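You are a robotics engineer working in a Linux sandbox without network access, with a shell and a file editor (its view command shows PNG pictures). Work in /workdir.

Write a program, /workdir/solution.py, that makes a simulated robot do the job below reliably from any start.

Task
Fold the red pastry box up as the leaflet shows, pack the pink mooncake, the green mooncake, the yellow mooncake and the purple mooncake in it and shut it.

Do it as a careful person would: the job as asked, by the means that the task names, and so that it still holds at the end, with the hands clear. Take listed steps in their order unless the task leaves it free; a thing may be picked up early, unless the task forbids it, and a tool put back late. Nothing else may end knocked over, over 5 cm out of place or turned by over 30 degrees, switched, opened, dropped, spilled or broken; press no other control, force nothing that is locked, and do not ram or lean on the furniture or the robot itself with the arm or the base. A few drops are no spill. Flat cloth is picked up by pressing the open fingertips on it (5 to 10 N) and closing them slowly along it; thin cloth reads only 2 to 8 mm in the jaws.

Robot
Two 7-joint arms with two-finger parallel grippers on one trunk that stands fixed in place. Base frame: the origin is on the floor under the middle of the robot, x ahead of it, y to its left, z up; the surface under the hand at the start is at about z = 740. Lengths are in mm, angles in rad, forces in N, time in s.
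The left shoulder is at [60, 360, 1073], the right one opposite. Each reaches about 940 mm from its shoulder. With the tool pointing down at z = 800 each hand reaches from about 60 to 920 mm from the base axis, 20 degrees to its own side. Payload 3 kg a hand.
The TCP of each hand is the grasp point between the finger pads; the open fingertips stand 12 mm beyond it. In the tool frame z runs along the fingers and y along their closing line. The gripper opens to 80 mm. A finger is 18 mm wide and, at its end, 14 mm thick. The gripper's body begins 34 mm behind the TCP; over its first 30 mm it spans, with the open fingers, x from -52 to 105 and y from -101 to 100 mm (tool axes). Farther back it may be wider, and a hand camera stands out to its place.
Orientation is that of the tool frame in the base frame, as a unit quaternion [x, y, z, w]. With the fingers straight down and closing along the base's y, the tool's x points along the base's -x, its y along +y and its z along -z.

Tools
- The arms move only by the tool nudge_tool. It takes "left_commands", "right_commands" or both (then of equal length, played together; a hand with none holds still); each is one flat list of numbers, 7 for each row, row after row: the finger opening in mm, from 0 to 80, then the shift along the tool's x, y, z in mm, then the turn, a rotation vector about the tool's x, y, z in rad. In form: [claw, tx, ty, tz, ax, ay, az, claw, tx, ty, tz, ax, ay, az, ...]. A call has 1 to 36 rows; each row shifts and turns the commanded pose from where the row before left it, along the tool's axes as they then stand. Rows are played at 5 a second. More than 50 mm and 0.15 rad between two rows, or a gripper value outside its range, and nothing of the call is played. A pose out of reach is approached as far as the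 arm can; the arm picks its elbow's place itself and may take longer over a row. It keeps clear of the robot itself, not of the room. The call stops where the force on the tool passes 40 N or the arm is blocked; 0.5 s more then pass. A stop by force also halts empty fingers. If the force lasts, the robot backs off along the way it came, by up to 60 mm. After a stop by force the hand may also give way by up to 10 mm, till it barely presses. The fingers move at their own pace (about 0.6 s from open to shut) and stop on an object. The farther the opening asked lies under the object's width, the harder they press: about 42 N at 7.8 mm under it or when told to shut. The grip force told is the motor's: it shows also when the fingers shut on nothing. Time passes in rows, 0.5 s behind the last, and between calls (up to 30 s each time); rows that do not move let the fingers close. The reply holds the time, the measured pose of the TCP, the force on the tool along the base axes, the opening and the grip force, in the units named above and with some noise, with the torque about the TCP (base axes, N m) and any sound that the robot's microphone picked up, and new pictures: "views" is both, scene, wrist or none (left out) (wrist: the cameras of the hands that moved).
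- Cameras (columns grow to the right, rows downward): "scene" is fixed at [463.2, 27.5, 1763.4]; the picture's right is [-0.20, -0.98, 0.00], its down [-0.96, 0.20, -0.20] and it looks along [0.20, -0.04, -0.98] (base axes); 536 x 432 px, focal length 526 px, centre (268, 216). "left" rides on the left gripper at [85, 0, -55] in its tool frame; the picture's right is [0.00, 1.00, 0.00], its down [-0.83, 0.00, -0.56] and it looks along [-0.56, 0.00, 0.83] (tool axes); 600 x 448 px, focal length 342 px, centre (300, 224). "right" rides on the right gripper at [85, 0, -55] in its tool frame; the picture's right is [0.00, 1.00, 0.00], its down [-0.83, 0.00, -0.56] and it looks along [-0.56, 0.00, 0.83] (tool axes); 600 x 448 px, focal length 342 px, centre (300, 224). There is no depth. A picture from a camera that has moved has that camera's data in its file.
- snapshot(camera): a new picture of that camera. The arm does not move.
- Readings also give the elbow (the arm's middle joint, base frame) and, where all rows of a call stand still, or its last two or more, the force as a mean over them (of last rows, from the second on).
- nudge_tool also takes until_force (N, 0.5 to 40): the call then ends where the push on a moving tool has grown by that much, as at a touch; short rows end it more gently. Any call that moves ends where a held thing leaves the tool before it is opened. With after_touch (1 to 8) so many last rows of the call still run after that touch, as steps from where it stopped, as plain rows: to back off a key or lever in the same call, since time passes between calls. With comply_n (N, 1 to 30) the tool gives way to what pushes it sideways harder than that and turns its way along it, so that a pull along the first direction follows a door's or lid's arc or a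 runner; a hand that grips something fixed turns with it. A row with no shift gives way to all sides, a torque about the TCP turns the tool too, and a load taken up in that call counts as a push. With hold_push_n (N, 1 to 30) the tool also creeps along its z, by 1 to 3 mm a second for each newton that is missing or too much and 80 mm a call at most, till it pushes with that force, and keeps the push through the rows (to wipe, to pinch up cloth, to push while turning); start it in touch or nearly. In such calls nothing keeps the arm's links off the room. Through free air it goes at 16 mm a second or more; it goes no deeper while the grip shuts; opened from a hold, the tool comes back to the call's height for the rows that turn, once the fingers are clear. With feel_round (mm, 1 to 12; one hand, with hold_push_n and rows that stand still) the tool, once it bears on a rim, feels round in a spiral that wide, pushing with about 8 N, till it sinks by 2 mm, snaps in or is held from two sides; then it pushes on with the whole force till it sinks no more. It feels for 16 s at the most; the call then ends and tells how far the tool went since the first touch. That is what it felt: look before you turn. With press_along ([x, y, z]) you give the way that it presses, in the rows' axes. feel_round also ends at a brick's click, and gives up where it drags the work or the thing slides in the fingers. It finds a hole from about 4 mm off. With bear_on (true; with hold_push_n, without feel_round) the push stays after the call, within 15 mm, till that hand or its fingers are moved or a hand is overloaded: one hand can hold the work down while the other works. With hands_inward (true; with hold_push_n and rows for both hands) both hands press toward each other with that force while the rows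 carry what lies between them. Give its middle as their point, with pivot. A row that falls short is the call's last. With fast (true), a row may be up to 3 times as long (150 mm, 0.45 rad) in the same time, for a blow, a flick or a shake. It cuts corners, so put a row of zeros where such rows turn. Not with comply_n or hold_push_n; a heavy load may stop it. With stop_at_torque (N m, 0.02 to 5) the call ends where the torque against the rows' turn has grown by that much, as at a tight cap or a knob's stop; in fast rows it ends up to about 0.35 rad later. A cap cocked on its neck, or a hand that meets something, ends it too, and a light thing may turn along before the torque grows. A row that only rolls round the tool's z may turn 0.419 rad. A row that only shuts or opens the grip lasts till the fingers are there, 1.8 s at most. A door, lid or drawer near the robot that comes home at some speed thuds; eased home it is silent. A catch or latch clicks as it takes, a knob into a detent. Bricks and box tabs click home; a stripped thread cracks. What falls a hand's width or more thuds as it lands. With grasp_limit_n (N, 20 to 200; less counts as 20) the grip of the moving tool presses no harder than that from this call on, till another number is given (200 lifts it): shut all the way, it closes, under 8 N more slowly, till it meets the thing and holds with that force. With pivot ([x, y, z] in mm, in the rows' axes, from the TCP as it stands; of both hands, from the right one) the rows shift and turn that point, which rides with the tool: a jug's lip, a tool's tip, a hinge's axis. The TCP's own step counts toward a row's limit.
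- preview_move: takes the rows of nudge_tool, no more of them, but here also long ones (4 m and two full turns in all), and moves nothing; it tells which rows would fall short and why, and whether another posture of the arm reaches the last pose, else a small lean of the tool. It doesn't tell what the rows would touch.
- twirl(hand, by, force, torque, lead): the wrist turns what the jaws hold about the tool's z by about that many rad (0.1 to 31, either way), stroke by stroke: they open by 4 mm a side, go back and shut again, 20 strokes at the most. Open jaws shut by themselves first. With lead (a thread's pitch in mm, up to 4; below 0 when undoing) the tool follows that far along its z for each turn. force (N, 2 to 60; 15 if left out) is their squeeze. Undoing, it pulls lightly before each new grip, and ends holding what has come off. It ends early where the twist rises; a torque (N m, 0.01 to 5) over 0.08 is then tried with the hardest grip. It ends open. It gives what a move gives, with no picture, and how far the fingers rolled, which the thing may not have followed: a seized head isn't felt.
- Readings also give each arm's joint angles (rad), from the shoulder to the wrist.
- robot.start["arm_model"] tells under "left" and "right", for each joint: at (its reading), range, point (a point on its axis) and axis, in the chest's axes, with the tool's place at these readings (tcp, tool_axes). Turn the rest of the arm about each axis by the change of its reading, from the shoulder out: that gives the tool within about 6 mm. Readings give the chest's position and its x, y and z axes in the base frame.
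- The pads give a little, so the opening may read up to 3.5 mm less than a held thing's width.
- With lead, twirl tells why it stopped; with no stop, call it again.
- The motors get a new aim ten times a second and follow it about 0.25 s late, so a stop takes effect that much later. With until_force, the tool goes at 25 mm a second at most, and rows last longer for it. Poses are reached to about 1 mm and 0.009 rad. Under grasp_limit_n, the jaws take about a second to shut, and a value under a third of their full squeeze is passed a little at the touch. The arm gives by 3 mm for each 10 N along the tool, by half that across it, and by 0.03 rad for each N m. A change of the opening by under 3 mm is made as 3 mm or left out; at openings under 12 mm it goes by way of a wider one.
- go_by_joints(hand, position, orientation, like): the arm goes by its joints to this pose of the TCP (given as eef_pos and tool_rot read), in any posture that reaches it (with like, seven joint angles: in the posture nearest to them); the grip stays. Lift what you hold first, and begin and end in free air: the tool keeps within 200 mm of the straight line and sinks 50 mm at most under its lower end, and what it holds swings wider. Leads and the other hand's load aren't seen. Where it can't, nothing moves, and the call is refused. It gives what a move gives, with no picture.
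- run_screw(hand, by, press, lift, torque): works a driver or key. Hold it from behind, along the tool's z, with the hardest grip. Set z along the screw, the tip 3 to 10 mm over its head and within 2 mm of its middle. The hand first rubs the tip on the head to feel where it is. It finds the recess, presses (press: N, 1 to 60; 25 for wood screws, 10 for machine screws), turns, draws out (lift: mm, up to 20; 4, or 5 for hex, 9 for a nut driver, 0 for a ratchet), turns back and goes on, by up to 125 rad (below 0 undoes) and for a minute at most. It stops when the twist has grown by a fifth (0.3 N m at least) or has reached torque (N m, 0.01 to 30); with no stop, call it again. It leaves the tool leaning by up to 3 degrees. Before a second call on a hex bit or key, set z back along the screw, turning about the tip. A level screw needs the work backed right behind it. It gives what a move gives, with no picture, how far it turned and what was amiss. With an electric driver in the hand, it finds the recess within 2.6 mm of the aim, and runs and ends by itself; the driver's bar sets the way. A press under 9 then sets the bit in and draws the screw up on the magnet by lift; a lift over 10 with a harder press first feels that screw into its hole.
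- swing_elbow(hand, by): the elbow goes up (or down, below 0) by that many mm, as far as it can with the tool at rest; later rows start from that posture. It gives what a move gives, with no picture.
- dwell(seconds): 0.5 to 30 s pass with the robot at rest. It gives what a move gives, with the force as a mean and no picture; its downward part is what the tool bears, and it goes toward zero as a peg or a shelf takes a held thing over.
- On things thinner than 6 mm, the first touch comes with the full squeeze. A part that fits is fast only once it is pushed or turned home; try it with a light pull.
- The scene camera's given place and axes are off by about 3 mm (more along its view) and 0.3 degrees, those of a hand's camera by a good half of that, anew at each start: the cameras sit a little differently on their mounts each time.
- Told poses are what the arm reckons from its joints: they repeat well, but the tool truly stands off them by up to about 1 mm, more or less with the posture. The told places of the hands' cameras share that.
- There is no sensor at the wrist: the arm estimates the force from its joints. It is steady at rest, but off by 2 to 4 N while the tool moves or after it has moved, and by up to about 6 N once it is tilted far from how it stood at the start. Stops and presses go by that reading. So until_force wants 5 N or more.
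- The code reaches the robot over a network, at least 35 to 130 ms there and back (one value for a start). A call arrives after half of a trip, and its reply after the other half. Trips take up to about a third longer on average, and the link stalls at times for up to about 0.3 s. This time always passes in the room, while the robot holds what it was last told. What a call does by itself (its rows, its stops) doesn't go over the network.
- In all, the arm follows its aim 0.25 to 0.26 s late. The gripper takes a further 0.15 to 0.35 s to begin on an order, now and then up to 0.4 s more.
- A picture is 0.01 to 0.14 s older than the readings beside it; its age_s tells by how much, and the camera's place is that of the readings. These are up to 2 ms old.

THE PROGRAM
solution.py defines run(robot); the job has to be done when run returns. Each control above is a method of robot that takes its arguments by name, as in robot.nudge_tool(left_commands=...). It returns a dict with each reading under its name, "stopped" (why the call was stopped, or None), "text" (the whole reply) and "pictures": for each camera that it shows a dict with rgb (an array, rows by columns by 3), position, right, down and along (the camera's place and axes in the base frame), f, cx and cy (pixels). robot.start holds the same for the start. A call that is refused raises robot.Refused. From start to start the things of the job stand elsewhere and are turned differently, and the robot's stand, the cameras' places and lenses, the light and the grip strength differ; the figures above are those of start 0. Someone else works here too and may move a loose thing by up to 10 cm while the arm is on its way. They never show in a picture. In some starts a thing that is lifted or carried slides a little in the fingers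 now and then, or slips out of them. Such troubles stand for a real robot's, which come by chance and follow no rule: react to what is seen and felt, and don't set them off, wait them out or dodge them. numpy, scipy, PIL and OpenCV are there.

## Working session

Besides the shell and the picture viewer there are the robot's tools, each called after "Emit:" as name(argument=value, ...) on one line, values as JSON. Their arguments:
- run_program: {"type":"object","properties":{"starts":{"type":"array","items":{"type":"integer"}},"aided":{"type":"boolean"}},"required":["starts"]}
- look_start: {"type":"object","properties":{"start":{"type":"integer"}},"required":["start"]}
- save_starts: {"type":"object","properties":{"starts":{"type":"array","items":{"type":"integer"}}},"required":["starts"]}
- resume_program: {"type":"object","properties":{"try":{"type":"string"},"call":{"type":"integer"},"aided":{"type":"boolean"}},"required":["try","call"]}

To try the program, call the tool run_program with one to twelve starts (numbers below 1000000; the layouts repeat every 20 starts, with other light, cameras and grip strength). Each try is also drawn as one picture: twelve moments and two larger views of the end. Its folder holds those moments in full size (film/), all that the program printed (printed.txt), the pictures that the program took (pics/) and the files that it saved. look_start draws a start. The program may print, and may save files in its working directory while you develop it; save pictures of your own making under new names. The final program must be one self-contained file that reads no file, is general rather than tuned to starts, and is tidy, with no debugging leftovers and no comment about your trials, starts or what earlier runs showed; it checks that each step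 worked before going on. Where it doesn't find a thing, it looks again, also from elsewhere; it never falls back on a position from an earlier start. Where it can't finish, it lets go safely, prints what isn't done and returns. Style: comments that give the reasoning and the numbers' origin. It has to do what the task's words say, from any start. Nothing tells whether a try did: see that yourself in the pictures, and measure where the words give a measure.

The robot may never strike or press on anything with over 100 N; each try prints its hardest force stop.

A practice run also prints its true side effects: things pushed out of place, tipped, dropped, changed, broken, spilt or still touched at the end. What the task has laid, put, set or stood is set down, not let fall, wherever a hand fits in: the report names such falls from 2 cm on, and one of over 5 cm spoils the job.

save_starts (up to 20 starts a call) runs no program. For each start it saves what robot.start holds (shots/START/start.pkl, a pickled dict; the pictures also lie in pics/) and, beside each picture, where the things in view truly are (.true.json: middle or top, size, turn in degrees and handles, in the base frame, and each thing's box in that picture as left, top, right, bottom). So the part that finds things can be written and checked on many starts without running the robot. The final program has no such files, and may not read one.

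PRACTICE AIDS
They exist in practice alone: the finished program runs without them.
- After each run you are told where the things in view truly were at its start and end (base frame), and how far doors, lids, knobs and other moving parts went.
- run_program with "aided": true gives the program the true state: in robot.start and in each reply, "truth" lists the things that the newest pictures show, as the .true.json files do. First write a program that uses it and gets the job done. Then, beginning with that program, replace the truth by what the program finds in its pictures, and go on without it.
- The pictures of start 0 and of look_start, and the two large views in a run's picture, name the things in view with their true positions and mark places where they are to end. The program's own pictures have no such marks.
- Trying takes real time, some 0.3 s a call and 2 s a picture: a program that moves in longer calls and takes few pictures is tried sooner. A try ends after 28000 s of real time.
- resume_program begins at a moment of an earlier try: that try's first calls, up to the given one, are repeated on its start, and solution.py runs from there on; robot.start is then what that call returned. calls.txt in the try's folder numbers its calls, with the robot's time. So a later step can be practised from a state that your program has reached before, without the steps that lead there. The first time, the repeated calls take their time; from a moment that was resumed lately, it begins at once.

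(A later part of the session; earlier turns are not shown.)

```bash
cd /workdir && cat src/e_job.py
```

```text
# ------------------------------------------------------------------------------------- the job

# Four cakes lie 7 apart round the middle of the tray, which the doubled front wall shifts by 2.
SPOTS = [np.array([u, 2.0 + v]) for u in (-27, 27) for v in (-27, 27)]
CARRY_Z = RIM + CAKE_HEIGHT / 2 + 9  # fingertips at this height take a cake over the rim

def finger_on_card(length, angle):
    """Where a fingertip holds a panel at this angle, 12 short of its end: (inside its crease, z).

    Up to upright the panel's end slides along the finger's slanting outer face (0.32 mm per mm);
    beyond, the tip bears on the panel's back.
    """
    slant = 12 * 0.32
    if angle <= 90:
        return (2 - length) * cos(angle) - 1.5 * sin(angle) - slant, length * sin(angle) - 10.5
    r = length - 12
    return (-r * cos(angle) - 1.5 * sin(angle) - slant * max(0, 1 - (angle - 90) / 18),
            1.5 + r * sin(angle) - 1.5 * cos(angle))


def outer_edge(box, R, w, way):
    """The tool's point at the tip of the outer face of the finger that lies toward `way`."""
    return 0, (w / 2 + FINGER) * np.sign(R[:, 1] @ box.way(*way)), TIP


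class Job:
    def __init__(self, robot):
        self.rig = Rig(robot)
        self.box = self.board = self.leaflet = None
        self.cakes = {}  # colour: the middle of the cake, as last seen
        self.carrier = self.taken_at = None  # the hand that holds a cake, and where it took it

    # --- looking

    def survey(self):
        """Find everything, and take the cameras' errors out by fitting several views at once."""
        rig = self.rig
        # From 330 over the board the two hand cameras together cover all that the arms reach.
        for x, y in ((430, 230), (330, 180), (520, 300)):
            rig.travel({h: Pose(np.array([x, s * y, 1080.0]), pointing_down([-1, 0, 0]), 80)
                        for h, s in zip(HANDS, (1, -1))})
            views = [rig.view(camera) for camera in MOUNT_SPREAD]
            self.box, agreeing = fit_box(views, search_box(views, Box(580, 0, 90), 320, range(0, 360, 4)))
            if agreeing > 200:
                break
        else:
            raise Trouble("the flat box is not to be seen")
        self.board = find_board(views, self.box)
        self.leaflet = find_leaflet(views, self.board)
        # A mount's error turns with the hand while the blank stays, which tells the two apart.
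        wide = list(views)
        for turn in (50, 0):
            rig.travel({h: self.lookout(h, turn) for h in HANDS})
            views += [rig.view(h) for h in HANDS]
        self.box, _ = fit_box(views, self.box, calibrate=True)
        self.note_cakes(wide)

    def lookout(self, hand, turn=0, back=0, u=-20):
        """A pose 200 over the hand's end of the box, from where its camera looks along it."""
        end, v = (1, 230 + back) if hand == self.box.rear else (-1, -60 - back)
        camera = sin(turn), end * cos(turn)
        return self.box.pose((u + 41 * camera[0], v + 41 * camera[1], 200), self.box.tool(camera), 80)

    def refit(self, views, creases=()):
        """Bring the box's model up to date."""
        before = box = self.box
        for _ in range(2):
            for crease in creases:
                box = box.folded({crease: likeliest_angle(views, box, crease)})
            box, agreeing = fit_box(views, box, creases)
            if agreeing > 0.35 * sum(len(outline_points(v, box)[0]) for v in views):
                break
            box = before
            for shift, turn in ((130, 30), (30, 6)):
                box = search_box(views, box, shift, box.place[2] + np.linspace(-turn, turn, 13))
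        else:
            raise Trouble("the box is not to be seen")
        self.box = box

    def look(self, hands=HANDS, creases=(), **where):
        self.rig.travel({h: self.lookout(h, **where) for h in hands})
        self.refit([self.rig.view(h) for h in hands], creases)

    def expect(self, angles):
        self.box = self.box.folded(angles)

    def overview(self, u=-110, v=200):
        """Look over the whole board from the robot's side."""
        ends = zip(HANDS, np.array([v, -v]) * np.sign(self.board.v[1]))
        self.rig.travel({h: Pose(self.board.point(u, end, 280), pointing_down(-self.board.u), 80)
                         for h, end in ends})
        views = [self.rig.view(h) for h in HANDS]
        self.refit(views)
        return self.note_cakes(views)

    def cake_height(self, place):
        """The height of the middle of a cake that lies at this place."""
        on_card = cKDTree(card_points(self.box)[:, :2]).query(self.box.local(place)[:2])[0] < 15
        return cake_seat(self.board, place)[0] + CARD * on_card

    def sighting(self, views, colour):
        """The cake's middle by the picture that shows it best; None if none shows over half."""
        found = [find_cake(v, colour, self.board, self.leaflet, self.cake_height) for v in views]
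        found = [f for f in found if f and f[1] > 0.55]
        return min(found, key=lambda f: abs(f[1] - 1))[0] if found else None

    def note_cakes(self, views):
        seen = {c: place for c in CAKES if (place := self.sighting(views, c)) is not None}
        self.cakes.update(seen)
        return seen

    # --- making room and holding

    def make_room(self, poses, on_board=()):
        """Slide the box over the board until the hands can take the poses that `poses()` lists."""
        rig = self.rig
        for _ in range(3):
            self.overview()
            box, hand = self.box, self.box.rear
            # The jaws lie along the lid, so that the hand's body stays clear of raised wings.
            grip = box.pose((0, DRAG_V, CARD), box.tool((-1, 0)), 80)
            loose = np.array([p for c, p in self.cakes.items() if not self.is_packed(c)])
            slide = plan_place(box, self.board, self.leaflet, loose, [*poses(), (hand, grip)], on_board)
            if slide is None:
                return
            shift, turn = slide
            way = box.way(shift.real, shift.imag)
            about = np.cross(box.u, box.v) * turn
            rig.travel({hand: box.pose((0, DRAG_V, 15), grip.R, 80), box.front: self.parked(box.front)})
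            # The pads grip card better than the card grips the board.
            rig.hold(hand, grip, 14)
            p, R, w = rig.aim[hand]
            rig.move(hand, *[Pose(p + way * k, turned(about * k) @ R, w) for k in np.arange(1, 9) / 8], step=8)
            rig.release(hand)
            origin = grip.p + way + turned(about) @ (box.origin - grip.p)
            self.box = Box(*origin[:2], box.place[2] + np.degrees(about[2]), box.angles)

    def parked(self, hand, y=None):
        """A pose that leaves the other hand room to work at y (if none is given, over the box)."""
        side = 1 if hand == "left" else -1
        if y is None:
            y = self.box.origin[1] if self.box else 0
        return Pose(np.array([400, side * np.clip(side * y + 330, 200, 720), 1040]),
                    pointing_down([-1, side, 0]), 80)

    def pin(self, hand, pose, force, sideways=(0, 0), back=0, creases=()):
        """Hold the card down at `pose()`, and let the other hand look where it lies then."""
        other = HANDS[1 - HANDS.index(hand)]
        p, R, w = pose()
        self.rig.travel({hand: Pose(p + 15 * Z, R, w), other: self.lookout(other, back=back)}, clear=100)
        self.rig.hold(hand, pose(), force, self.box.way(*sideways))
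        self.refit([self.rig.view(other)], creases)
        if np.linalg.norm(pose().p - p) > 8:
            raise Trouble("the box is not where it was")

    def feel_edge(self, hand, at, expected):
        """Lay the fingertip on the board and lean it on the card's edge.

        `at(s, z)` is the pose with the fingertip s inside the crease.  Returns how far inside of
        `expected` the edge lies, and the z at which the tip just touches the board.
        """
        rig = self.rig
        rig.travel({hand: at(expected - 6, 6)})
        for z in (-1.5, -3.5):
            rig.move(hand, at(expected - 6, z), step=1.7)
            if rig.give(hand)[2] > 0.5:
                break
        z += rig.give(hand)[2] - 0.1
        if not -2.5 < z < 2.0:
            raise Trouble("the fingertip did not come down on the board")
        inward, s = at(1, 0).p - at(0, 0).p, expected + 3
        for _ in range(4):
            rig.move(hand, at(s, z), step=1.5)
            held_back = -rig.give(hand) @ inward
            if held_back > 3.2:  # some 10 N
                return s - held_back - expected, z
            s += 4.5 - max(held_back, 1)
        raise Trouble("the card's edge is not where it was seen")

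    def prise(self, hand, at, length):
        """Lift a flat panel to 45 by leaning on its edge with about 12 N, which the pad grips."""
        off, z = self.feel_edge(hand, at, -length)
        self.rig.move(hand, *[at(off - length * cos(a) + 6 * (1 - a / 140), z + length * sin(a))
                              for a in range(3, 49, 3)])

    def crease(self, hand, at, length, top):
        """Get under a panel that stands a little open and bend it over to `top`.

        Card springs back: held for 3 s, a crease keeps about 0.63 of its bend beyond 11.  Past 142
        the panel nears the crease's limit, and the finger goes slowly.
        """
        rig = self.rig
        rig.move(hand, at(-length - 3, 5), at(6 - length, 6), at(9 - length, 14), step=8)
        angles = [*np.linspace(45, min(top, 142), 10), *np.arange(144, top + 0.5)]
        rig.move(hand, *[at(*finger_on_card(length, a)) for a in angles], step=12)
        rig.dwell(3)
        rig.move(hand, *[at(*finger_on_card(length, a)) for a in np.linspace(top, 65, 5)],
                 at(-0.7 * length, 0.6 * length), at(-0.7 * length, 75), step=25)

    # --- folding, in the leaflet's order

    def side_panel(self, name, side, hinge, length, hold_v, top, least):
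        """Stand a side wall or a lid wing up, while the rear hand holds the card at hold_v."""
        rig = self.rig

        def holding():
            # The hand leans away to leave the other one room.
            return self.box.pose((0, hold_v, CARD), self.box.tool((0, 1), (0, 25)), 80)

        def at(s, z, lean=0.0):
            R = self.box.tool((0, -1), (side * lean, 0))
            return self.box.pose((side * (hinge[0] - s), hinge[1], z), R, 0,
                                 outer_edge(self.box, R, 0, (-side, 0)))

        def prising(s, z):
            # On the far side the wrist leans inward at first, away from the leaflet.
            return at(s, z, -6 * max(1 - z / length, 0) if side > 0 else 0)

        self.make_room(lambda: [(self.box.rear, holding()), (self.box.front, prising(-length - 6, 0)),
                                (self.box.front, at(length, 15))],
                       [(side * (hinge[0] + length), hinge[1])])
        rear, front = self.box.rear, self.box.front
        self.pin(rear, holding, 28, (-4, 0))
        for _ in range(3):
            if self.box.angles[name] < 20:
                self.prise(front, prising, length)
                rig.move(front, at(-length - 3, 0.55 * length), step=8)
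            else:
                rig.travel({front: prising(-length - 3, 20)})
            self.crease(front, at, length, top)
            # Bent so far over, a wall pushes its ears against the card and splays them.
            ears = [c for c in CREASES if PANELS[c].parent == name]
            self.expect({name: 90, **dict.fromkeys(ears, -18)})
            # Edge-on the panel would not show, so it is looked at from across the box.
            self.look([front], [name, *ears], u=-40 * side)
            if self.box.angles[name] > least:
                return rig.release(rear)
        raise Trouble(f"the {name} does not stay up")

    def side_wall(self, side):
        self.side_panel(f"{SIDE_NAME[side]} wall", side, (SIDE_U, 45), WALL, 165, 168, 82)

    def wing(self, side):
        # A wing that leans outward would come down on the wall's rim when the lid shuts.
        self.side_panel(f"{SIDE_NAME[side]} wing", side, (WING_U, 193), WING, 313, 170, 88)

    def ears(self, end):
        """Take each ear at this end between the fingers, from above, and swing it in."""
        rig = self.rig
        names = {s: f"{SIDE_NAME[s]} {'back' if end > 0 else 'front'} ear" for s in (1, -1)}
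        hand, holder = (self.box.rear, self.box.front)[::end]

        def holding():
            return self.box.pose((0, -178 if end > 0 else 200, CARD), self.box.tool((0, -end)), 80)

        def fork(side, angle, w=4.0, z=31.5):
            """The fingers 43 from the ear's crease; of the wrist's two ways, the one with room."""
            def along(a, sense):
                way = np.array([-side * sin(a), end * cos(a)])
                return self.box.pose((*([side * SIDE_U, end * EAR_V] + 43 * way), z), self.box.tool(sense * way), w)

            middle, sense = min((abs(twist(hand, along(73, s))), s) for s in (1, -1))
            pose = along(angle, sense)
            turn = twist(hand, along(73, sense)) + wrapped(twist(hand, pose) - twist(hand, along(73, sense)))
            # Near its stop the wrist lags, and the jaws open enough to let the ear lie askew.
            lag = turn - np.clip(turn, -158, 158)
            return Pose(pose.p, turned(Z * np.radians(-lag)) @ pose.R, w + 0.4 * abs(lag))

        self.make_room(lambda: [(holder, holding())]
                       + [(hand, fork(s, a, w)) for s in names for a, w in ((-25, 56), (146, 4))])
        self.pin(holder, holding, 20, creases=list(names.values()))
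        for side, name in names.items():
            for _ in range(3):
                now = self.box.angles[name]
                if now > 60:
                    break
                rig.travel({hand: fork(side, now, 50)}, clear=75)
                rig.move(hand, fork(side, now))
                rig.move(hand, *[fork(side, a) for a in np.linspace(now, 146, 25)], step=15)
                rig.dwell(3)
                rig.move(hand, *[fork(side, a) for a in np.linspace(146, 88, 9)], fork(side, 88, 24))
                rig.move(hand, fork(side, 88, 24), fork(side, 88, 24, 75))
                # Folded in, an ear shows red on red; one that was missed still sticks out.
                self.expect({name: 82})
                self.look([hand], [name])
            else:
                raise Trouble(f"the {name} does not stay in")
        rig.release(holder)

    def front_wall(self):
        """Raise the front wall, turn its inner half down over the ears and press the tabs home."""
        rig = self.rig

        def holding(w=0, z=43):
            # Inside the tray there is no room, so the rear hand takes the far wall by its rim.
            return self.box.pose((SIDE_U, 58, z), self.box.tool((0, 1), (0, 40)), w, (0, 0, 6))

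        def inner(v, z, w=0):
            R = self.box.tool((-1, 0))
            return self.box.pose((0, v, z), R, w, outer_edge(self.box, R, w, (0, 1)))

        def astride(v, z, w):
            return self.box.pose((0, v, z), self.box.tool((-1, 0)), w)

        self.make_room(lambda: [(self.box.rear, holding()), (self.box.front, inner(INNER_END_V - 6, 0)),
                                (self.box.front, inner(-33, 14, 40))], [(0, INNER_END_V)])
        rear, front = self.box.rear, self.box.front
        rig.travel({rear: holding(30), front: self.lookout(front)}, clear=100)
        rig.move(rear, holding())
        rig.move(rear, holding(z=38), step=2)
        self.refit([rig.view(front)])
        off, z = self.feel_edge(front, inner, INNER_END_V)
        # The three panels rise as one; the radius is 4 short of their length, to keep the grip.
        rig.move(front, *[inner(off - END_V - (106 - a / 30) * cos(a), z + (106 - a / 30) * sin(a))
                          for a in range(2, 73, 2)])
        # Upright, the wall stops at the ears and its upper half tips inward.  Then one finger keeps
        # the wall up from outside while the other one takes the inner half over and down.
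        rig.move(front, inner(-102, 84), *[inner(-82, 83, 40)] * 3, inner(-66, 77, 40), inner(-56, 68, 40),
                 inner(-37.5, 61, 40), step=8)
        rig.move(front, inner(-37.5, 25, 40), inner(-33, 14, 40), step=6)
        rig.move(front, *[astride(-70, 14, 26)] * 3, *[astride(-73, 14, 0)] * 6, *[astride(-77, 14, 0)] * 6)
        # The front wall's top pulls the side walls upright by their ears, so they are set free.
        rig.move(rear, holding(z=42))
        rig.move(rear, holding(24, 42))
        rig.move(rear, holding(24, 110), step=20)
        # Pinched and drawn down, the inner half drives its tabs into their slots.
        rig.heard = ""
        for v in (-78, -79.5, -76.5, -78):
            for z in (9, 6, 3, 0, -2):
                rig.move(front, astride(v, z, 0), step=1.5)
                if "click" in rig.heard:
                    break
            else:
                rig.move(front, astride(v, 12, 0), *[astride(v, 12, 14)] * 3, *[astride(v, 16, 0)] * 6, step=4)
                continue
            break
        # The palm then presses the wall's top level, with some 28 N.
        rig.move(front, astride(-78, 9, 0), *[astride(-78, 9, 30)] * 4)
        rig.move(front, astride(-78, -1, 30), step=2)
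        rig.move(front, astride(-78, 90, 30))
        self.expect({c: 90 for c in CREASES if "front" in c or c in ("wall top", "inner wall")})
        self.look(HANDS, ["front wall"])
        if abs(self.box.angles["front wall"] - 90) > 8:
            raise Trouble("the front wall's tabs did not take")

    def rim_hold(self, z=RIM + 1.5):
        """The front hand on the front wall's top, leaning out of the other hand's and the lid's way."""
        return self.box.pose((0, -79, z), self.box.tool((0, -1), (0, -45)), 60, (FINGER_HALF, 0, TIP))

    def set_back_ears(self):
        """Pinch each back ear toward its wall, so that it rests inside where the back wall comes."""
        rig = self.rig

        def at(side, inside, gap, outer=86, z=28):
            """One finger outside the wall at u = outer, the other one `gap` from the wall."""
            return self.box.pose((side * (outer + SIDE_U - gap) / 2, EAR_V + FINGER_HALF - inside, z),
                                 self.box.tool((0, 1)), outer - SIDE_U + gap)

        self.make_room(lambda: [(self.box.front, self.rim_hold())] + [
            (self.box.rear, at(side, *how)) for side in (-1, 1) for how in ((42, 17), (-18, 38))])
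        rear, front = self.box.rear, self.box.front
        self.pin(front, self.rim_hold, 22)
        for side in (-1, 1):
            by = partial(at, side)
            rig.travel({rear: by(-18, 38)})
            rig.move(rear, by(28, 38), by(36, 30, 83), by(42, 22, 80), *[by(42, 17, 79)] * 2, step=6)
            rig.dwell(3)
            rig.move(rear, by(40, 26, 82), by(28, 38), by(-6, 38), by(-6, 38, z=75), step=12)
            self.expect({f"{SIDE_NAME[side]} back ear": 93})
        # The ears now show red on red; had they not given way, the box would have slid instead.
        before = self.box.origin
        self.look([rear])
        rig.release(front)
        if np.linalg.norm(self.box.origin - before) > 12:
            raise Trouble("the box slid away")

    def lid_flap(self):
        """The lid has no catch: its flap holds it by rubbing, so the flap must rest short of square."""
        rig = self.rig

        def holding():
            return self.box.pose((0, 141, CARD), self.box.tool((0, -1)), 80)

        def prising(s, z):
            R = self.box.tool((-1, 0), (0, np.interp(z, [13, 31], [-4, 5])))
            return self.box.pose((0, FLAP_V - s, z), R, 0, outer_edge(self.box, R, 0, (0, -1)))

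        def bending(s, z):
            # Turned side-on and leaning back, the hand can pass over the crease beside the other one.
            R = self.box.tool((0, 1), (0, np.interp(s, [-25, 20], [0, 28])))
            return self.box.pose((0, FLAP_V - s, z), R, 0, (-FINGER_HALF, 0, TIP))

        self.make_room(lambda: [(self.box.front, holding())] + [
            (self.box.rear, pose) for pose in (prising(-FLAP - 12, 0), bending(-FLAP - 3, 5),
                                               bending(*finger_on_card(FLAP, 130)))], [(0, FLAP_V + FLAP)])
        rear, front = self.box.rear, self.box.front
        self.pin(front, holding, 26, (0, 4), back=70)
        top = 130
        for _ in range(3):
            if self.box.angles["flap"] < 20:
                self.prise(rear, prising, FLAP)
                rig.move(rear, prising(-FLAP - 12, 31), step=15)
            rig.travel({rear: bending(-FLAP - 3, 20)}, clear=50)
            self.crease(rear, bending, FLAP, top)
            self.expect({"flap": 74})
            self.look([rear], ["flap"], back=70)
            if self.box.angles["flap"] > 64:
                return rig.release(front)
            top += 8
        raise Trouble("the flap does not stay up")
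```

```bash
cd /workdir && cat src/f_pack.py; cat dev.py; cat st; cat lg
```

```text
    # --- packing

    def is_packed(self, colour):
        return (colour in self.cakes
                and np.abs(self.box.local(self.cakes[colour])[:2]).max() < SIDE_U - CAKE_RADIUS)

    def setting(self, hand, spot, z, w):
        """The pose over a spot in the tray.

        With the jaws on a diagonal the fingers find room in the corners and between the cakes.
        """
        poses = [self.box.pose((*spot, z), self.box.tool((u, v)), w) for u in (-1, 1) for v in (-1, 1)]
        return min(poses, key=lambda pose: abs(twist(hand, pose)))

    def free_spots(self):
        taken = [self.box.local(self.cakes[c])[:2] for c in CAKES if self.is_packed(c)]
        return [s for s in SPOTS if all(np.linalg.norm(s - t) > 2 * CAKE_RADIUS - 8 for t in taken)]

    def seek(self, colour):
        for u, v in ((-110, 200), (-200, 260), (-40, 280), (-110, 140)):
            if colour in self.overview(u, v):
                return
        raise Trouble(f"the {colour} mooncake is not to be seen")

    def grasp_for(self, colour, hands=HANDS):
        """The hand that gets at the cake and the tray best, and its pose round the cake."""
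        cake = self.cakes[colour]
        others = [p for c, p in self.cakes.items() if c != colour]
        options = []
        for hand in hands:
            merit, pose = plan_grasp(hand, cake, cake_seat(self.board, cake)[1], self.box, self.leaflet, others)
            farthest = max(stretch(hand, p, -Z) for p in (pose.p, self.box.point(0, 0, 30)))
            options.append((merit - max(farthest - LONGEST_STRETCH, 0) - farthest / 20, hand, pose))
        return max(options, key=lambda option: option[0])[1:]

    def pick(self, colour):
        """Close in on the cake by sight, grip it lightly and lift it."""
        rig = self.rig
        hand, pose = self.grasp_for(colour)
        other = HANDS[1 - HANDS.index(hand)]
        side = 1 if other == "left" else -1
        rig.travel({other: self.parked(other, side * max(side * pose.p[1], side * self.box.origin[1]))})
        for height in (80, 35, 35, 35):
            rig.travel({hand: Pose(pose.p + height * Z, *pose[1:])}, clear=70 if height > 35 else 0)
            cake, before = self.sighting([rig.view(hand)], colour), self.cakes[colour]
            if cake is None:
                raise Trouble(f"the {colour} mooncake is not where it was")
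            self.cakes[colour] = cake
            moved = np.linalg.norm(cake - before)
            if moved > 8:
                raise Trouble(f"the {colour} mooncake has moved")
            pose = Pose(cake + TIP * Z, *pose[1:])
            if height == 35 and moved < 3:
                break
        rig.move(hand, pose, step=4, until_force=7)
        # The cake meets the pads at an opening of about 46.4, each mm less presses 3 to 4 N harder,
        # and it dents at 7.  The jaws overshoot least after a short stroke, so each one starts at 49.
        for w in (45.7, 45.2, 44.6, 44.0):
            rig.move(hand, pose._replace(w=49))
            rig.move(hand, pose._replace(w=w))
            if rig.reply[f"{hand}_grasp_force"] > 1.0:
                break
        self.carrier, self.taken_at = hand, pose
        # A first short lift, from which a cake that slips out takes no harm.
        for lifted in (Pose(pose.p + 10 * Z, pose.R, w), rig.raised(hand, CARRY_Z)):
            rig.move(hand, lifted, step=15)
            self.check_held(colour)

    def check_held(self, colour):
        """See that the cake fills its place between the fingers; returns the picture."""
        rig, hand = self.rig, self.carrier
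        view, (p, R, _) = rig.view(hand), rig.measured(hand)
        due = np.zeros(view.size, np.uint8)
        cv2.fillConvexPoly(due, cv2.convexHull(np.int32(cake_silhouette(view, p + TIP * R[:, 2]))), 1)
        if view.shows(colour)[due > 0].mean() < 0.4:
            self.carrier = None
            raise Trouble(f"the {colour} mooncake is not in the hand")
        return view

    def set_down(self, pose):
        """Lower the cake to this pose, let it go and rise."""
        rig, hand = self.rig, self.carrier
        p, R, w = pose._replace(w=rig.aim[hand].w)
        rig.move(hand, Pose(p + (rig.aim[hand].p - p) * Z, R, w), Pose(p + 10 * Z, R, w), step=12)
        rig.move(hand, Pose(p - 0.5 * Z, R, w), step=3)
        rig.move(hand, Pose(p - 0.5 * Z, R, pose.w))
        self.carrier = None
        rig.move(hand, rig.raised(hand, 90), step=15)

    def pack(self, colour):
        rig = self.rig
        if not self.carrier:
            self.seek(colour)
            if self.is_packed(colour):
                return
            self.pick(colour)
        hand, spots = self.carrier, self.free_spots()
        if not spots:
            raise Trouble("the tray has no free place")
        # Each hand fills its own end of the tray first.
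        spot = min(spots, key=lambda s: s[1] * (-1 if hand == self.box.rear else 1) - s[0] / 10)
        rig.travel({hand: self.setting(hand, spot, CARRY_Z, rig.aim[hand].w)}, clear=CARRY_Z)
        self.refit([self.check_held(colour), rig.view("scene")])
        self.set_down(self.setting(hand, spot, CARD + CAKE_HEIGHT / 2, 54))
        self.seek(colour)
        if not self.is_packed(colour):
            raise Trouble(f"the {colour} mooncake is not in the box")

    # --- shutting

    def behind_lid(self, v, z, lean):
        """Shut fingers behind the lid, by the edge of their tips that points to the tray."""
        return self.box.pose((0, v, z), self.box.tool((0, 1), (0, lean)), 0, (-FINGER_HALF, 0, TIP))

    def across_lid(self, place, lean, w):
        """The jaws along the box, by the inner edge of the fingertip nearer to the front."""
        R = self.box.tool((-1, 0), (0, lean))
        return self.box.pose((0, *place), R, w, (0, -w / 2 * np.sign(R[:, 1] @ self.box.v), TIP))

    def room_to_pack_and_shut(self):
        def poses():
            rear, front = self.box.rear, self.box.front
            return ([(h, self.setting(h, s, 14, 54)) for h in HANDS for s in SPOTS]
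                    + [(front, self.rim_hold()), (rear, self.behind_lid(290, 35, 38)),
                       (rear, self.across_lid((10, 56), 8, 80)), (rear, self.across_lid((20, 110), 45, 80))])

        self.make_room(poses)

    def back_wall(self):
        """Break the back wall's crease in, lifting the lid by its near wing; the lid then stays ajar."""
        rig, box = self.rig, self.box

        def at(angle, w, up=0):
            # The grip lies 123 from the crease and 27 up the wing; the wrist turns along in part.
            r = 123 + min(angle / 10, 1)
            place = (2 - WING_U, END_V + r * cos(angle) - 27 * sin(angle),
                     1.5 + r * sin(angle) + 27 * cos(angle) + up)
            return box.pose(place, box.tool((0, 1), (0, -0.6 * angle)), w, (0, 0, 3))

        rig.travel({box.rear: at(0, 24)})
        rig.move(box.rear, at(0, 0))
        rig.move(box.rear, *[at(a, 0) for a in range(4, 57, 4)])
        rig.dwell(3)
        rig.move(box.rear, at(56, 20))
        rig.move(box.rear, at(56, 20, 40))

    def raise_lid(self):
        """Feel for the lid's end from behind and push the back wall upright and the lid over."""
        rig, hand = self.rig, self.box.rear
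        rig.travel({hand: self.behind_lid(310, 170, 10)})
        rig.travel({hand: self.behind_lid(290, 35, 38)}, clear=0)
        for v in np.arange(287.5, 255, -2.5):
            rig.move(hand, self.behind_lid(v, 35, 38))
            held_back = rig.give(hand) @ self.box.v
            if held_back > 1.5:
                break
        else:
            raise Trouble("the lid's end was not felt")
        # The end touches the finger's slanting back, `up` from its tip and 207.5 from the crease.
        tip, finger = np.array([v + held_back - END_V, 33.5]), np.array([sin(38), cos(38)])
        up = -tip @ finger + np.sqrt((tip @ finger) ** 2 - tip @ tip + 207.5 ** 2)
        start = np.degrees(np.arctan2(*(tip + up * finger)[::-1]))

        def at(wall, bend, r, lean):
            """The fingertip r along the lid, the back wall at `wall` and the lid bent by `bend`."""
            lid = wall + bend
            slope = max(lid, 90 - lean)
            return self.behind_lid(
                END_V + WALL * cos(wall) + LID * cos(lid) + 1.5 * sin(lid) - (LID - r) * cos(slope),
                1.5 + WALL * sin(wall) + LID * sin(lid) - 1.5 * cos(lid) - (LID - r) * sin(slope), lean)

        rig.move(hand, *[at(a, min(8, a - start + 3), np.interp(a, [start, 50, 60, 88], [LID - up, 128, 128, 96]),
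                            np.interp(a, [45, 75], [38, 48])) for a in np.linspace(start, 90, 16)[1:]])
        rig.move(hand, *[at(90, bend, 96, np.interp(bend, [20, 50], [48, 40])) for bend in range(11, 51, 3)])

    def lower_lid(self):
        """One finger presses the lid down, its mate keeps the back wall up; the other hand tucks the flap."""
        rig, box = self.rig, self.box
        rear, front = box.rear, box.front

        def on_lid(ajar, r):
            return np.array([END_V - r * cos(ajar) + 1.5 * sin(ajar), RIM + 0.2 + r * sin(ajar) + 1.5 * cos(ajar)])

        def clamp(ajar, gap=0.3):
            """One fingertip behind the back wall, 47 high, and the other one, 80 away, on the lid."""
            heel, way = np.array([END_V + 1.5 + gap, 47.0]), np.array([-cos(ajar), sin(ajar)])
            off = on_lid(ajar, 0) - heel
            toe = on_lid(ajar, -off @ way + np.sqrt((off @ way) ** 2 - off @ off + 80 ** 2))
            return self.across_lid(toe, np.degrees(np.arctan2(toe[1] - heel[1], heel[0] - toe[0])), 80)

        def tucking(v, z):
            return box.pose((0, v, z), box.tool((0, -1), (0, -38)), 60, (-FINGER_HALF, 0, TIP))

        rig.move(rear, self.across_lid(on_lid(40, 87), 40, 0))
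        rig.move(rear, *[self.across_lid(on_lid(40, 87 - 3 * k), 40, 16 * k) for k in (1, 2, 3, 4, 5, 5)])
        rig.move(rear, clamp(40, 4), clamp(38, 2), clamp(35, 1.5), clamp(33, 1))
        rig.move(front, self.rim_hold(61), tucking(-100, 80), tucking(-112, 90), step=10)
        rig.move(rear, *[clamp(ajar) for ajar in np.linspace(31, 20, 6)])
        # At 20 the flap's end hangs just over the front wall: it is pushed in and goes down behind it.
        rig.move(front, tucking(-85, 88), tucking(-65, 84), step=4)
        rig.play({front: [tucking(-65 - 0.65 * k, 84 - 3.1 * k) for k in range(1, 6)],
                  rear: [clamp(20 - 1.3 * k) for k in range(1, 6)]})
        rig.move(front, tucking(-82, 72), tucking(-115, 85), step=6)
        rig.move(rear, *[clamp(ajar) for ajar in np.linspace(12, -3, 10)])
        rig.dwell(4)
        rig.move(rear, clamp(0, 2), clamp(3, 4), step=2)
        rig.move(rear, rig.raised(rear, 75), step=5)

    def shut(self):
        self.overview()
        self.pin(self.box.front, self.rim_hold, 22)
        self.back_wall()
        self.raise_lid()
        self.lower_lid()
        self.expect({"back wall": 90, "lid": 90, "flap": 87})
        self.rig.dwell(5)
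        self.look(HANDS, ["lid"])
        if abs(self.box.angles["lid"] - 90) > 5:
            raise Trouble("the lid does not stay shut")

    # --- the whole

    def let_go(self):
        """Take both hands up and off the work.  Jaws that pinch card open first; a cake stays held."""
        rig = self.rig
        for hand in HANDS:
            now = rig.measured(hand)
            w = 24 if 1.5 < now.w < 20 else rig.aim[hand].w
            rig.move(hand, *[Pose(now.p + Z, rig.aim[hand].R, w)] * 4, step=10)
            rig.move(hand, rig.raised(hand, CARRY_Z if hand == self.carrier else 120), step=12)

    def give_up(self):
        """Put a cake that is still held back where it was taken, and clear the hands."""
        with suppress(Trouble):
            if self.carrier:
                p, R, _ = self.taken_at
                self.rig.travel({self.carrier: Pose(p + 70 * Z, R, self.rig.aim[self.carrier].w)})
                self.set_down(self.taken_at)
        with suppress(Trouble):
            self.rig.travel({h: self.parked(h) for h in HANDS}, clear=120)

    def steps(self):
        yield "looking the table over", self.survey
        for side in (-1, 1):
            yield f"the {SIDE_NAME[side]} side wall", partial(self.side_wall, side)
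        yield "the front ears", partial(self.ears, -1)
        yield "the back ears", partial(self.ears, 1)
        yield "the front wall", self.front_wall
        yield "setting the back ears", self.set_back_ears
        for side in (-1, 1):
            yield f"the {SIDE_NAME[side]} lid wing", partial(self.wing, side)
        yield "the lid's flap", self.lid_flap
        yield "placing the box for packing", self.room_to_pack_and_shut
        for colour in CAKES:
            yield f"packing the {colour} mooncake", partial(self.pack, colour)
        yield "shutting the box", self.shut

    def attempt(self, name, step):
        """Do a step; after a mishap it starts again, with a fresh look at how things stand."""
        for _ in range(4):
            try:
                step()
                return True
            except Trouble as trouble:
                print(f"{name}: {trouble}")
                with suppress(Trouble):
                    self.let_go()
        return False


def run(robot):
    job = Job(robot)
    steps = list(job.steps())
    for done, (name, step) in enumerate(steps):
        if not job.attempt(name, step):
            job.give_up()
            print("Not done:", ", ".join(name for name, _ in steps[done:]))
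            return
    print("The box is folded, packed and shut.")
"""dev wrapper: proxy robot that logs, saves views with truth"""
import sys,pickle,inspect,numpy as np,os
np.set_printoptions(precision=1,suppress=True,linewidth=200)
def log(*a):
    with open('log.txt','a') as f: f.write(' '.join(str(x) for x in a)+'\n')
def ii(x): return ','.join('%d'%round(a) for a in x)
SH={'inner wall':'IW','wall top':'WT','front wall':'FW','left lid wing':'lW','right lid wing':'rW','right front ear':'rFE','left front ear':'lFE','right back ear':'rBE','left back ear':'lBE','lid flap':'FL','lid':'LID','back wall':'BW','right side':'rS','left side':'lS'}
KNOWN={'stopped','text','t','chest position','chest axes','pictures','truth','heard','taken'}
class Proxy:
    def __init__(s,robot,save=True):
        s.r=robot; s.start=robot.start; s.Refused=robot.Refused; s.T={}; s.now={}; s.old={}; s.n=0; s.rig=None; s.save=save; s.note(robot.start); s.age={}
    def note(s,rep):
        s.now={}
        for t in rep.get('truth') or []:
            n=t['name'].replace('red pastry box','').strip(); n=SH.get(n,n or 'box'); s.T[n]=t; s.now[n]=t
    def state(s):
        o=[]
        for k in SH.values():
            if k in s.now and abs(s.now[k]['now']-s.old.get(k,0))>1.9: s.old[k]=s.now[k]['now']; o.append(f"{k}={s.old[k]:.0f}")
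        b=s.now.get('box')
        if b:
            q=np.array([*b['centre'],b['yaw']%360,b['tilt']])
            if abs(q-s.old.get('box',0)).max()>1: s.old['box']=q; o.append('box=%.0f,%.0f,%.0f,%.0f,t%.0f'%tuple(q))
        for k,t in s.now.items():
            if k.endswith('mooncake') and 'goal' not in k:
                q=np.array([*t['centre'],t['tilt']])
                if abs(q-s.old.get(k,0)).max()>2: s.old[k]=q; o.append(k[:2]+'=%.0f,%.0f,%.0f,t%.0f'%tuple(q))
        return ' '.join(o)
    def pose(s):
        """true x,y,heading from the newest truth"""
        N=s.now
        if 'box' not in N: return None
        t=N['box']; a=np.radians(t['yaw']); A=[(0,0)];B=[t['centre'][:2]]
        flat=abs(N.get('BW',{'now':9})['now'])<2
        for n,q,ok in (('FW',(0,-81.5),1),('BW',(0,81.5),1),('rS',(76.5,0),1),('lS',(-76.5,0),1),('LID',(0,134.7),flat),('FL',(0,287.6),flat)):
            if n in N and ok: A.append(q);B.append(N[n]['pivot'][:2])
        A=np.array(A)@[1,1j];B=np.array(B)@[1,1j]
        r=((B-B.mean())*np.conj(A-A.mean())).sum()+3000*np.exp(1j*a); r/=abs(r); o=B.mean()-r*A.mean()
        return np.array([o.real,o.imag,np.degrees(np.angle(r))+90])
    def where(s):
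        o=[]; f=sys._getframe(2)
        while f:
            if f.f_code.co_filename.endswith('box.py') and f.f_code.co_name not in ('play','move','run','view','<listcomp>','<lambda>','attempt','<dictcomp>'): o.append((f.f_code.co_name,f.f_lineno))
            f=f.f_back
        return '<'.join(n for n,_ in o[:2])+(':%d'%o[0][1] if o else '')
    def __getattr__(s,name):
        def call(**kw):
            rep=getattr(s.r,name)(**kw); s.n+=1
            if name=='preview_move': return rep
            s.note(rep); o=f"{s.n} {s.where()} t{rep.get('t',0):.0f}"
            if name=='snapshot':
                o+=' '+kw['camera']
                if s.save: pickle.dump(dict(cam=kw['camera'],pic=rep['pictures'][kw['camera']],truth=s.now,pose=s.pose(),where=s.where(),read={k:v for k,v in rep.items() if k[:4] in('left','righ')}),open(f'v{s.n:03d}.pkl','wb'))
            for h in ('left','right') if name!='snapshot' else ():
                F=np.array(rep[h+'_wrist_force']); moved=h+'_commands' in kw
                if s.rig and name!='snapshot' and (moved or np.linalg.norm(F)>8):
                    o+=f" {h[0] if moved else '('+h[0]} e{ii(np.array(rep[h+'_eef_pos'])-s.rig.aim[h].p)} F{ii(F)}"
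                    if moved and (rep[h+'_grasp_force']>.5 and s.rig.aim[h].w>1 or abs(rep[h+'_width']-s.rig.aim[h].w)>1): o+=f" w{rep[h+'_width']}/{rep[h+'_grasp_force']}"
            for k in rep:
                if k not in KNOWN and k[:4] not in ('left','righ'): o+=f' {k}={rep[k]}'
            if rep.get('heard'): o+=' heard='+rep['heard']
            if rep['stopped']: o+=' STOP '+rep['stopped'][:100]
            log(o,'|',s.state())
            return rep
        return call
def load(robot,save=True):
    M={'__name__':'box'}; src=open('/workdir/box.py').read().replace('    return (shift[best], turn[best]) if','    globals()["LACK"]=(lack[stay],np.flatnonzero(spare[stay]<0)); return (shift[best], turn[best]) if'); exec(compile(src,'/workdir/box.py','exec'),M)
    P=Proxy(robot,save); init=M['Rig'].__init__
    def new(self,r): init(self,r); P.rig=self
    M['Rig'].__init__=new; M['print']=lambda *a:(log('PRINT',*a),print(*a)); M['log']=log; M['P']=P
    return M,P
def true_angles(P,box):
    far='r' if np.cos(np.radians(P.T['box']['yaw']))>0 else 'l'; near='l' if far=='r' else 'r'
    N={'front wall':'FW','wall top':'WT','inner wall':'IW','back wall':'BW','lid':'LID','flap':'FL'}
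    for s,k in (('near',near),('far',far)): N.update({s+' wall':k+'S',s+' wing':k+'W',s+' front ear':k+'FE',s+' back ear':k+'BE'})
    return {n:P.T[k]['now'] for n,k in N.items() if k in P.T}
def main(robot,first=0,last=99,setup=None,tries=None):
    M,P=load(robot); Job=M['Job']; refit=Job.refit; plan=M['plan_place']
    def refit2(self,views,creases=()):
        b0=self.box; r=refit(self,views,creases); tp=P.pose(); o='FIT moved %.1f'%np.linalg.norm(b0.origin-self.box.origin)
        if tp is not None:
            e=self.box.place-tp; A=true_angles(P,self.box); o+=' err %.1f,%.1f,%.1f '%(e[0],e[1],M['wrapped'](e[2]))
            o+=' '.join('%s %.0f(%.0f)'%(c,self.box.angles[c],A.get(c,-999)) for c in creases)
        else: o+=' '+' '.join('%s %.0f'%(c,self.box.angles[c]) for c in creases)
        log(o); pickle.dump(dict(place=self.box.place,angles=self.box.angles,mounts=self.rig.mounts,board=self.board.place,leaflet=self.leaflet.place,cakes=self.cakes),open(f's{P.n:03d}.pkl','wb'))
        return r
    def plan2(*a):
        r=plan(*a); log('PLAN',r and '%.0f,%.0f,%.0fdeg'%(r[0].real,r[0].imag,np.degrees(r[1])),'lack',*M['LACK']); return r
    Job.refit=refit2; M['plan_place']=plan2
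    job=Job(P)
    if setup: setup(M,P,job)
    for i,(name,step) in list(enumerate(job.steps()))[first:last]:
        log('STEP',i,name,'call',P.n)
        if not job.attempt(name,step): log('FAILED',name); break
        if i==0: log('FIT survey err',job.box.place-P.pose() if P.pose() is not None else '', 'leaflet',job.board.local(job.leaflet.origin),list(job.cakes))
    else: log('DONE')
    P.snapshot(camera='scene')
def restore(run,n):
    def setup(M,P,job):
        import glob
        f=[f for f in sorted(glob.glob(f'/workdir/runs/{run}/s[0-9]*.pkl')) if int(f[-7:-4])<=n][-1]; S=pickle.load(open(f,'rb'))
        job.box=M['Box'](*S['place'],S['angles']); job.board=M['Frame'](*S['board']); job.leaflet=M['Frame'](*S['leaflet']); job.cakes=S['cakes']; P.n=n
        for c in S['mounts']: job.rig.mounts[c][:]=S['mounts'][c]
        for h in M['HANDS']: job.rig.aim[h]=job.rig.measured(h)._replace(w=float(np.clip(round(job.rig.measured(h).w),0,80)))
    return setup
#!/bin/bash
# st run step [lines]: the log of one step
d=$(ls -d /workdir/runs/$1* | tail -1); echo $d
awk -v s="STEP $2 " 'index($0,"STEP ")==1{p=(index($0,s)==1)} p' $d/log.txt | grep -v "t0 \(left\|right\|scene\) | $" | sed 's/; the commanded pose.*| /| /; s/stopped in row.*STOP/STOP/' | cut -c1-${W:-150} | tail -n +${F:-1} | head -${3:-200}
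#!/bin/bash
for d in $(ls -d /workdir/runs/*/ | sort | tail -${1:-1}); do echo $d; cut -c1-${W:-200} $d/log.txt | grep -E "${G:-.}"; tail -5 $d/printed.txt; done
```

```bash
cd /workdir && cat solution.py; ls runs | tail -12; cat ov.py; G="FIT|STEP 1[0-9]" ./lg 0; grep -E "FIT|STEP" runs/061_start5/log.txt | tail -32
```

```text
import sys; sys.path.insert(0,'/workdir')
import dev,numpy as np
def run(robot):
    M,P=dev.load(robot,False); Job=M['Job']; job=Job(P); dev.restore('061_start0',137)(M,P,job); rig=job.rig; Z=M['Z']; front=job.box.front
    P.snapshot(camera=front)
    astride=lambda v,z,w: job.box.pose((0,v,z),job.box.tool((-1,0)),w)
    rig.aim[front]=astride(-77,14,0)
    def go(v,z,w,step=1.5,**k):
        rig.move(front,astride(v,z,w),step=step,**k)
        print('z%g w%g: z%.1f w%.1f/%.0f F%.0f'%(z,w,z+rig.give(front)[2],rig.measured(front).w,rig.reply[front+'_grasp_force'],rig.force(front)[2]),*[P.T[k]['now'] for k in ('FW','WT','IW')],rig.heard); rig.heard=''
    go(-77,14,14); go(-77,14,0,grasp_limit_n=20); go(-77,14,0)
    for z in (9,6,3):
        go(-77,z,0)
    go(-77,14,0,4); go(-77,14,13)
    go(-77,4,13,3); go(-77,4,0); go(-77,2,0); go(-77,14,0,4); go(-77,14,14)
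    for z in (4,2,0,-2,-4): go(-77,z,14)
    go(-77,14,14,4);go(-77,14,20)
    go(-77,90,30,20)
058_start3
059_start3
060_start9
061_start0
061_start5
061_start9
062_start5
063_start5
064_start9
065_start9
066_start0
067_start0
# overlay: ov.py run n1 n2 ... (call numbers of snapshots); draws the model as fitted next
import sys,glob,pickle,cv2,numpy as np
exec(open('/workdir/box.py').read())
def state(d,n):
    fs=sorted(glob.glob(d+'/s[0-9]*.pkl')); f=[f for f in fs if int(f[-7:-4])>=n] or fs[-1:]
    return pickle.load(open(f[0],'rb'))
def getview(d,n,S=None):
    S=S or state(d,n); V=pickle.load(open(f'{d}/v{n:03d}.pkl','rb')); return View(V['cam'],V['pic'],S['mounts'][V['cam']].copy()),V,S
def draw(view,V,box,tag,k=1.0):
    im=cv2.resize(np.ascontiguousarray(V['pic']['rgb'][...,::-1]),None,fx=2,fy=2,interpolation=cv2.INTER_CUBIC)
    if box is not None:
        e,s,nm,px=outline_points(view,box)
        off=card_edges(view,px,nm,3) if len(px) else []
        for p,o in zip(px,off): cv2.circle(im,tuple(np.int32(p*2+.5)),2,(0,255,0) if abs(o)<1.5 else (255,0,0),-1)
    if V['cam']!='scene': im=im[::-1,::-1].copy()
    im=cv2.resize(im,(int(600*k),int(448*k)),interpolation=cv2.INTER_AREA); cv2.putText(im,tag,(5,18),0,.6,(255,255,0),2); return im
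if __name__=='__main__':
    import os
    d=sorted(glob.glob(f'/workdir/runs/{sys.argv[1]}*'))[-1]; ims=[]; k=float(os.environ.get('K',.9)); cols=int(os.environ.get('C',2))
    for n in map(int,sys.argv[2:]):
        view,V,S=getview(d,n); ims.append(draw(view,V,None if os.environ.get('RAW') else Box(*S['place'],S['angles']),f"{n} {V['cam']}",k))
    cols=min(cols,len(ims))
    while len(ims)%cols: ims.append(ims[0]*0)
    cv2.imwrite('/workdir/v/a.png',np.vstack([np.hstack(ims[i:i+cols]) for i in range(0,len(ims),cols)]))
FIT moved 1.3 err 1.4,0.2,-0.1 
FIT moved 4.0 err 1.9,0.2,0.1 far wing 100(94)
STEP 9 the lid's flap call 283
FIT moved 1.6 err 0.2,0.4,0.0 
FIT moved 2.1 err 2.2,0.7,-0.1 
FIT moved 1.0 err 2.0,0.6,-0.0 flap 73(74)
STEP 10 placing the box for packing call 305
FIT moved 2.1 err 0.5,1.5,0.2 
FIT moved 6.4 err 0.1,1.4,0.0 
STEP 11 packing the pink mooncake call 318
FIT moved 0.5 err 0.5,1.2,-0.0 
FIT moved 1.6 err -0.7,0.4,0.2 
FIT moved 1.7 err 0.4,1.6,0.1 
STEP 12 packing the green mooncake call 343
FIT moved 0.1 err 0.3,1.5,0.1 
FIT moved 1.9 err -1.1,0.3,0.5 
FIT moved 2.0 err 0.4,1.5,0.1 
STEP 13 packing the yellow mooncake call 370
FIT moved 0.1 err 0.4,1.4,0.1 
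FIT moved 0.7 err 0.7,0.6,-0.0 
FIT moved 0.9 err 0.5,1.6,0.1 
STEP 14 packing the purple mooncake call 395
FIT moved 0.0 err 0.4,1.6,0.1 
FIT moved 1.4 err 1.9,1.7,-0.2 
FIT moved 1.3 err 0.5,1.6,0.1 
STEP 15 shutting the box call 420
FIT moved 0.1 err 0.4,1.6,0.1 
FIT moved 2.7 err 1.1,4.2,0.0 
FIT moved 7.5 err 0.6,0.2,-0.2 lid -3(54)
FIT moved 0.5 err 0.5,0.6,0.1 
FIT moved 0.1 err 0.4,0.6,0.1 
FIT moved 3.6 err 1.6,-2.8,-1.2 
```

```bash
cd /workdir && ./st 061_start5 15 60; ls runs/061_start5/v4[2-9]*.pkl
```

```text
/workdir/runs/061_start5
STEP 15 shutting the box call 420
421 travel<overview:606 t790 l e0,1,0 F1,0,2 r e0,-1,0 F3,0,-1 | 
FIT moved 0.1 err 0.4,1.6,0.1 
424 travel<pin:606 t795 l e1,0,0 F2,1,-1 r e1,-2,-1 F4,0,0 | 
425 hold<pin:618 t796 l e0,1,0 F4,1,1 | 
426 hold<pin:621 t797 l e0,1,5 F-1,0,12 | 
427 hold<pin:623 t798 l e1,2,8 F-1,2,22 w60.0/0.6 | 
FIT moved 2.7 err 1.1,4.2,0.0 
429 travel<back_wall:606 t801 (l e1,1,7 F0,1,20 r e-1,-1,0 F2,0,0 | 
430 back_wall<shut:1298 t802 (l e1,2,7 F3,1,19 r e-1,-1,1 F-1,-1,3 w2.9/23.1 | rW=91
431 back_wall<shut:1299 t806 (l e1,3,7 F4,2,18 r e0,-3,0 F0,-5,1 w2.9/23.0 | LID=-5 box=545,68,752,181,t1 pu=520,41,766,t1
432 dwell<back_wall:540 t809 (l e1,3,7 F4,3,18 | 
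433 back_wall<shut:1301 t810 (l e1,2,7 F3,2,18 r e0,0,0 F2,-2,2 | BW=16 box=545,68,750,181,t0 pu=520,41,763,t0
434 back_wall<shut:1302 t811 (l e1,2,7 F3,2,18 r e0,-1,1 F3,-2,2 | LID=-3
435 travel<raise_lid:606 t814 (l e1,2,7 F4,2,18 r e1,-1,0 F4,1,1 | 
436 travel<raise_lid:606 t817 (l e1,2,7 F4,2,18 r e0,0,0 F2,0,-3 | 
437 raise_lid<shut:1310 t818 (l e1,2,7 F4,1,18 r e-1,-1,0 F2,0,-3 | 
438 raise_lid<shut:1310 t818 (l e1,2,7 F4,2,18 r e-1,-1,0 F2,0,-3 | 
439 raise_lid<shut:1310 t819 (l e1,2,7 F4,1,18 r e-1,-1,0 F2,-1,-3 | 
440 raise_lid<shut:1310 t820 (l e1,2,7 F4,2,18 r e0,-1,-1 F1,-1,-3 | 
441 raise_lid<shut:1310 t821 (l e1,2,7 F4,2,18 r e-1,-1,0 F1,-1,-2 | 
442 raise_lid<shut:1310 t822 (l e1,2,7 F4,1,18 r e-1,-1,0 F1,-1,-2 | 
443 raise_lid<shut:1310 t822 (l e1,2,7 F4,2,18 r e0,-3,0 F1,-4,-2 | 
444 raise_lid<shut:1329 t826 (l e1,2,7 F3,1,18 r e0,-1,0 F4,1,-1 | LID=10
445 raise_lid<shut:1331 t830 (l e1,2,7 F3,1,18 r e-1,-1,0 F4,0,-2 | LID=52 BW=91
446 lower_lid<shut:1351 t833 (l e1,2,7 F3,1,18 r e0,-1,0 F4,1,-1 | 
447 lower_lid<shut:1352 t835 (l e1,2,7 F4,1,17 r e1,-1,8 F-2,-2,20 w77.3/0.0 | rBE=89 lBE=89 LID=59 BW=82
448 lower_lid<shut:1353 t836 (l e1,2,7 F5,1,16 r e1,-1,12 F-3,-2,27 w76.3/0.1 | BW=87
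449 lower_lid<shut:1354 t838 l e-1,0,0 F4,-3,0 (r e1,-1,11 F-2,-2,27 | 
450 lower_lid<shut:1355 t840 r e1,-1,11 F0,-1,24 w77.8/0.1 | LID=69
451 lower_lid<shut:1357 t843 l e-1,0,1 F2,1,3 (r e2,-2,11 F-1,-2,24 | FL=91 LID=71
452 lower_lid<shut:1358 t845 l e-1,0,0 F1,0,2 r e2,-1,10 F-1,-1,23 w78.5/0.0 | LID=76
453 lower_lid<shut:1360 t847 l e-1,0,0 F2,-1,1 (r e2,-1,10 F0,-1,23 | FL=74
454 lower_lid<shut:1361 t850 r e2,1,10 F3,0,22 w78.7/0.1 | FL=26 LID=90
455 dwell<lower_lid:540 t854 (r e2,1,10 F3,2,21 | gr=572,40,763,t0
456 lower_lid<shut:1363 t856 r e2,1,10 F5,4,18 w78.7/0.0 | FL=43 box=545,68,755,181,t3 pi=573,92,769,t3 gr=572,39,766,t3 ye=520,91,769,t3 pu=520,40,76
457 lower_lid<shut:1364 t857 r e-1,-1,-1 F4,0,-1 | FL=47 LID=79 box=544,65,750,181,t0 pi=571,90,763,t0 gr=570,37,763,t0 ye=519,89,763,t0 pu=519,37,763
458 dwell<shut:540 t863 | 
459 travel<look:606 t867 l e-1,1,0 F-1,0,0 r e0,-1,0 F5,-1,0 | LID=54
461 look<shut:828 t0 right | BW=51
FIT moved 7.5 err 0.6,0.2,-0.2 lid -3(54)
PRINT shutting the box: the lid does not stay shut
462 let_go:1386 t869 l e0,1,0 F0,0,0 | 
463 let_go:1387 t870 l e0,1,0 F0,0,0 | 
464 let_go:1386 t871 r e0,-1,0 F5,-1,0 | 
465 let_go:1387 t872 r e0,-1,0 F5,-1,0 | 
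466 travel<overview:606 t876 l e0,1,1 F0,0,1 r e1,-1,1 F4,1,0 | 
FIT moved 0.5 err 0.5,0.6,0.1 
469 travel<pin:606 t882 l e-1,1,-1 F1,0,2 r e0,-1,0 F3,0,2 | 
470 hold<pin:618 t883 l e0,1,0 F2,-2,1 | 
471 hold<pin:621 t884 l e1,0,5 F1,-1,14 | 
472 hold<pin:623 t885 l e1,0,8 F0,0,22 | 
PRINT shutting the box: the box is not to be seen
474 let_go:1386 t886 l e0,0,0 F2,-1,-1 | 
475 let_go:1387 t888 l e0,1,0 F2,-1,-1 | 
476 let_go:1386 t890 r e0,-1,0 F2,-1,1 | 
477 let_go:1387 t890 r e0,-1,0 F2,-1,1 | 
478 travel<overview:606 t895 l e0,0,0 F-1,0,-1 r e0,-1,0 F3,-1,0 | 
FIT moved 0.1 err 0.4,0.6,0.1 
481 travel<pin:606 t900 l e1,1,1 F4,0,2 r e0,-1,1 F1,0,-1 | 
runs/061_start5/v420.pkl
runs/061_start5/v422.pkl
runs/061_start5/v423.pkl
runs/061_start5/v428.pkl
runs/061_start5/v460.pkl
runs/061_start5/v461.pkl
runs/061_start5/v467.pkl
runs/061_start5/v468.pkl
runs/061_start5/v473.pkl
runs/061_start5/v479.pkl
runs/061_start5/v480.pkl
runs/061_start5/v485.pkl
```

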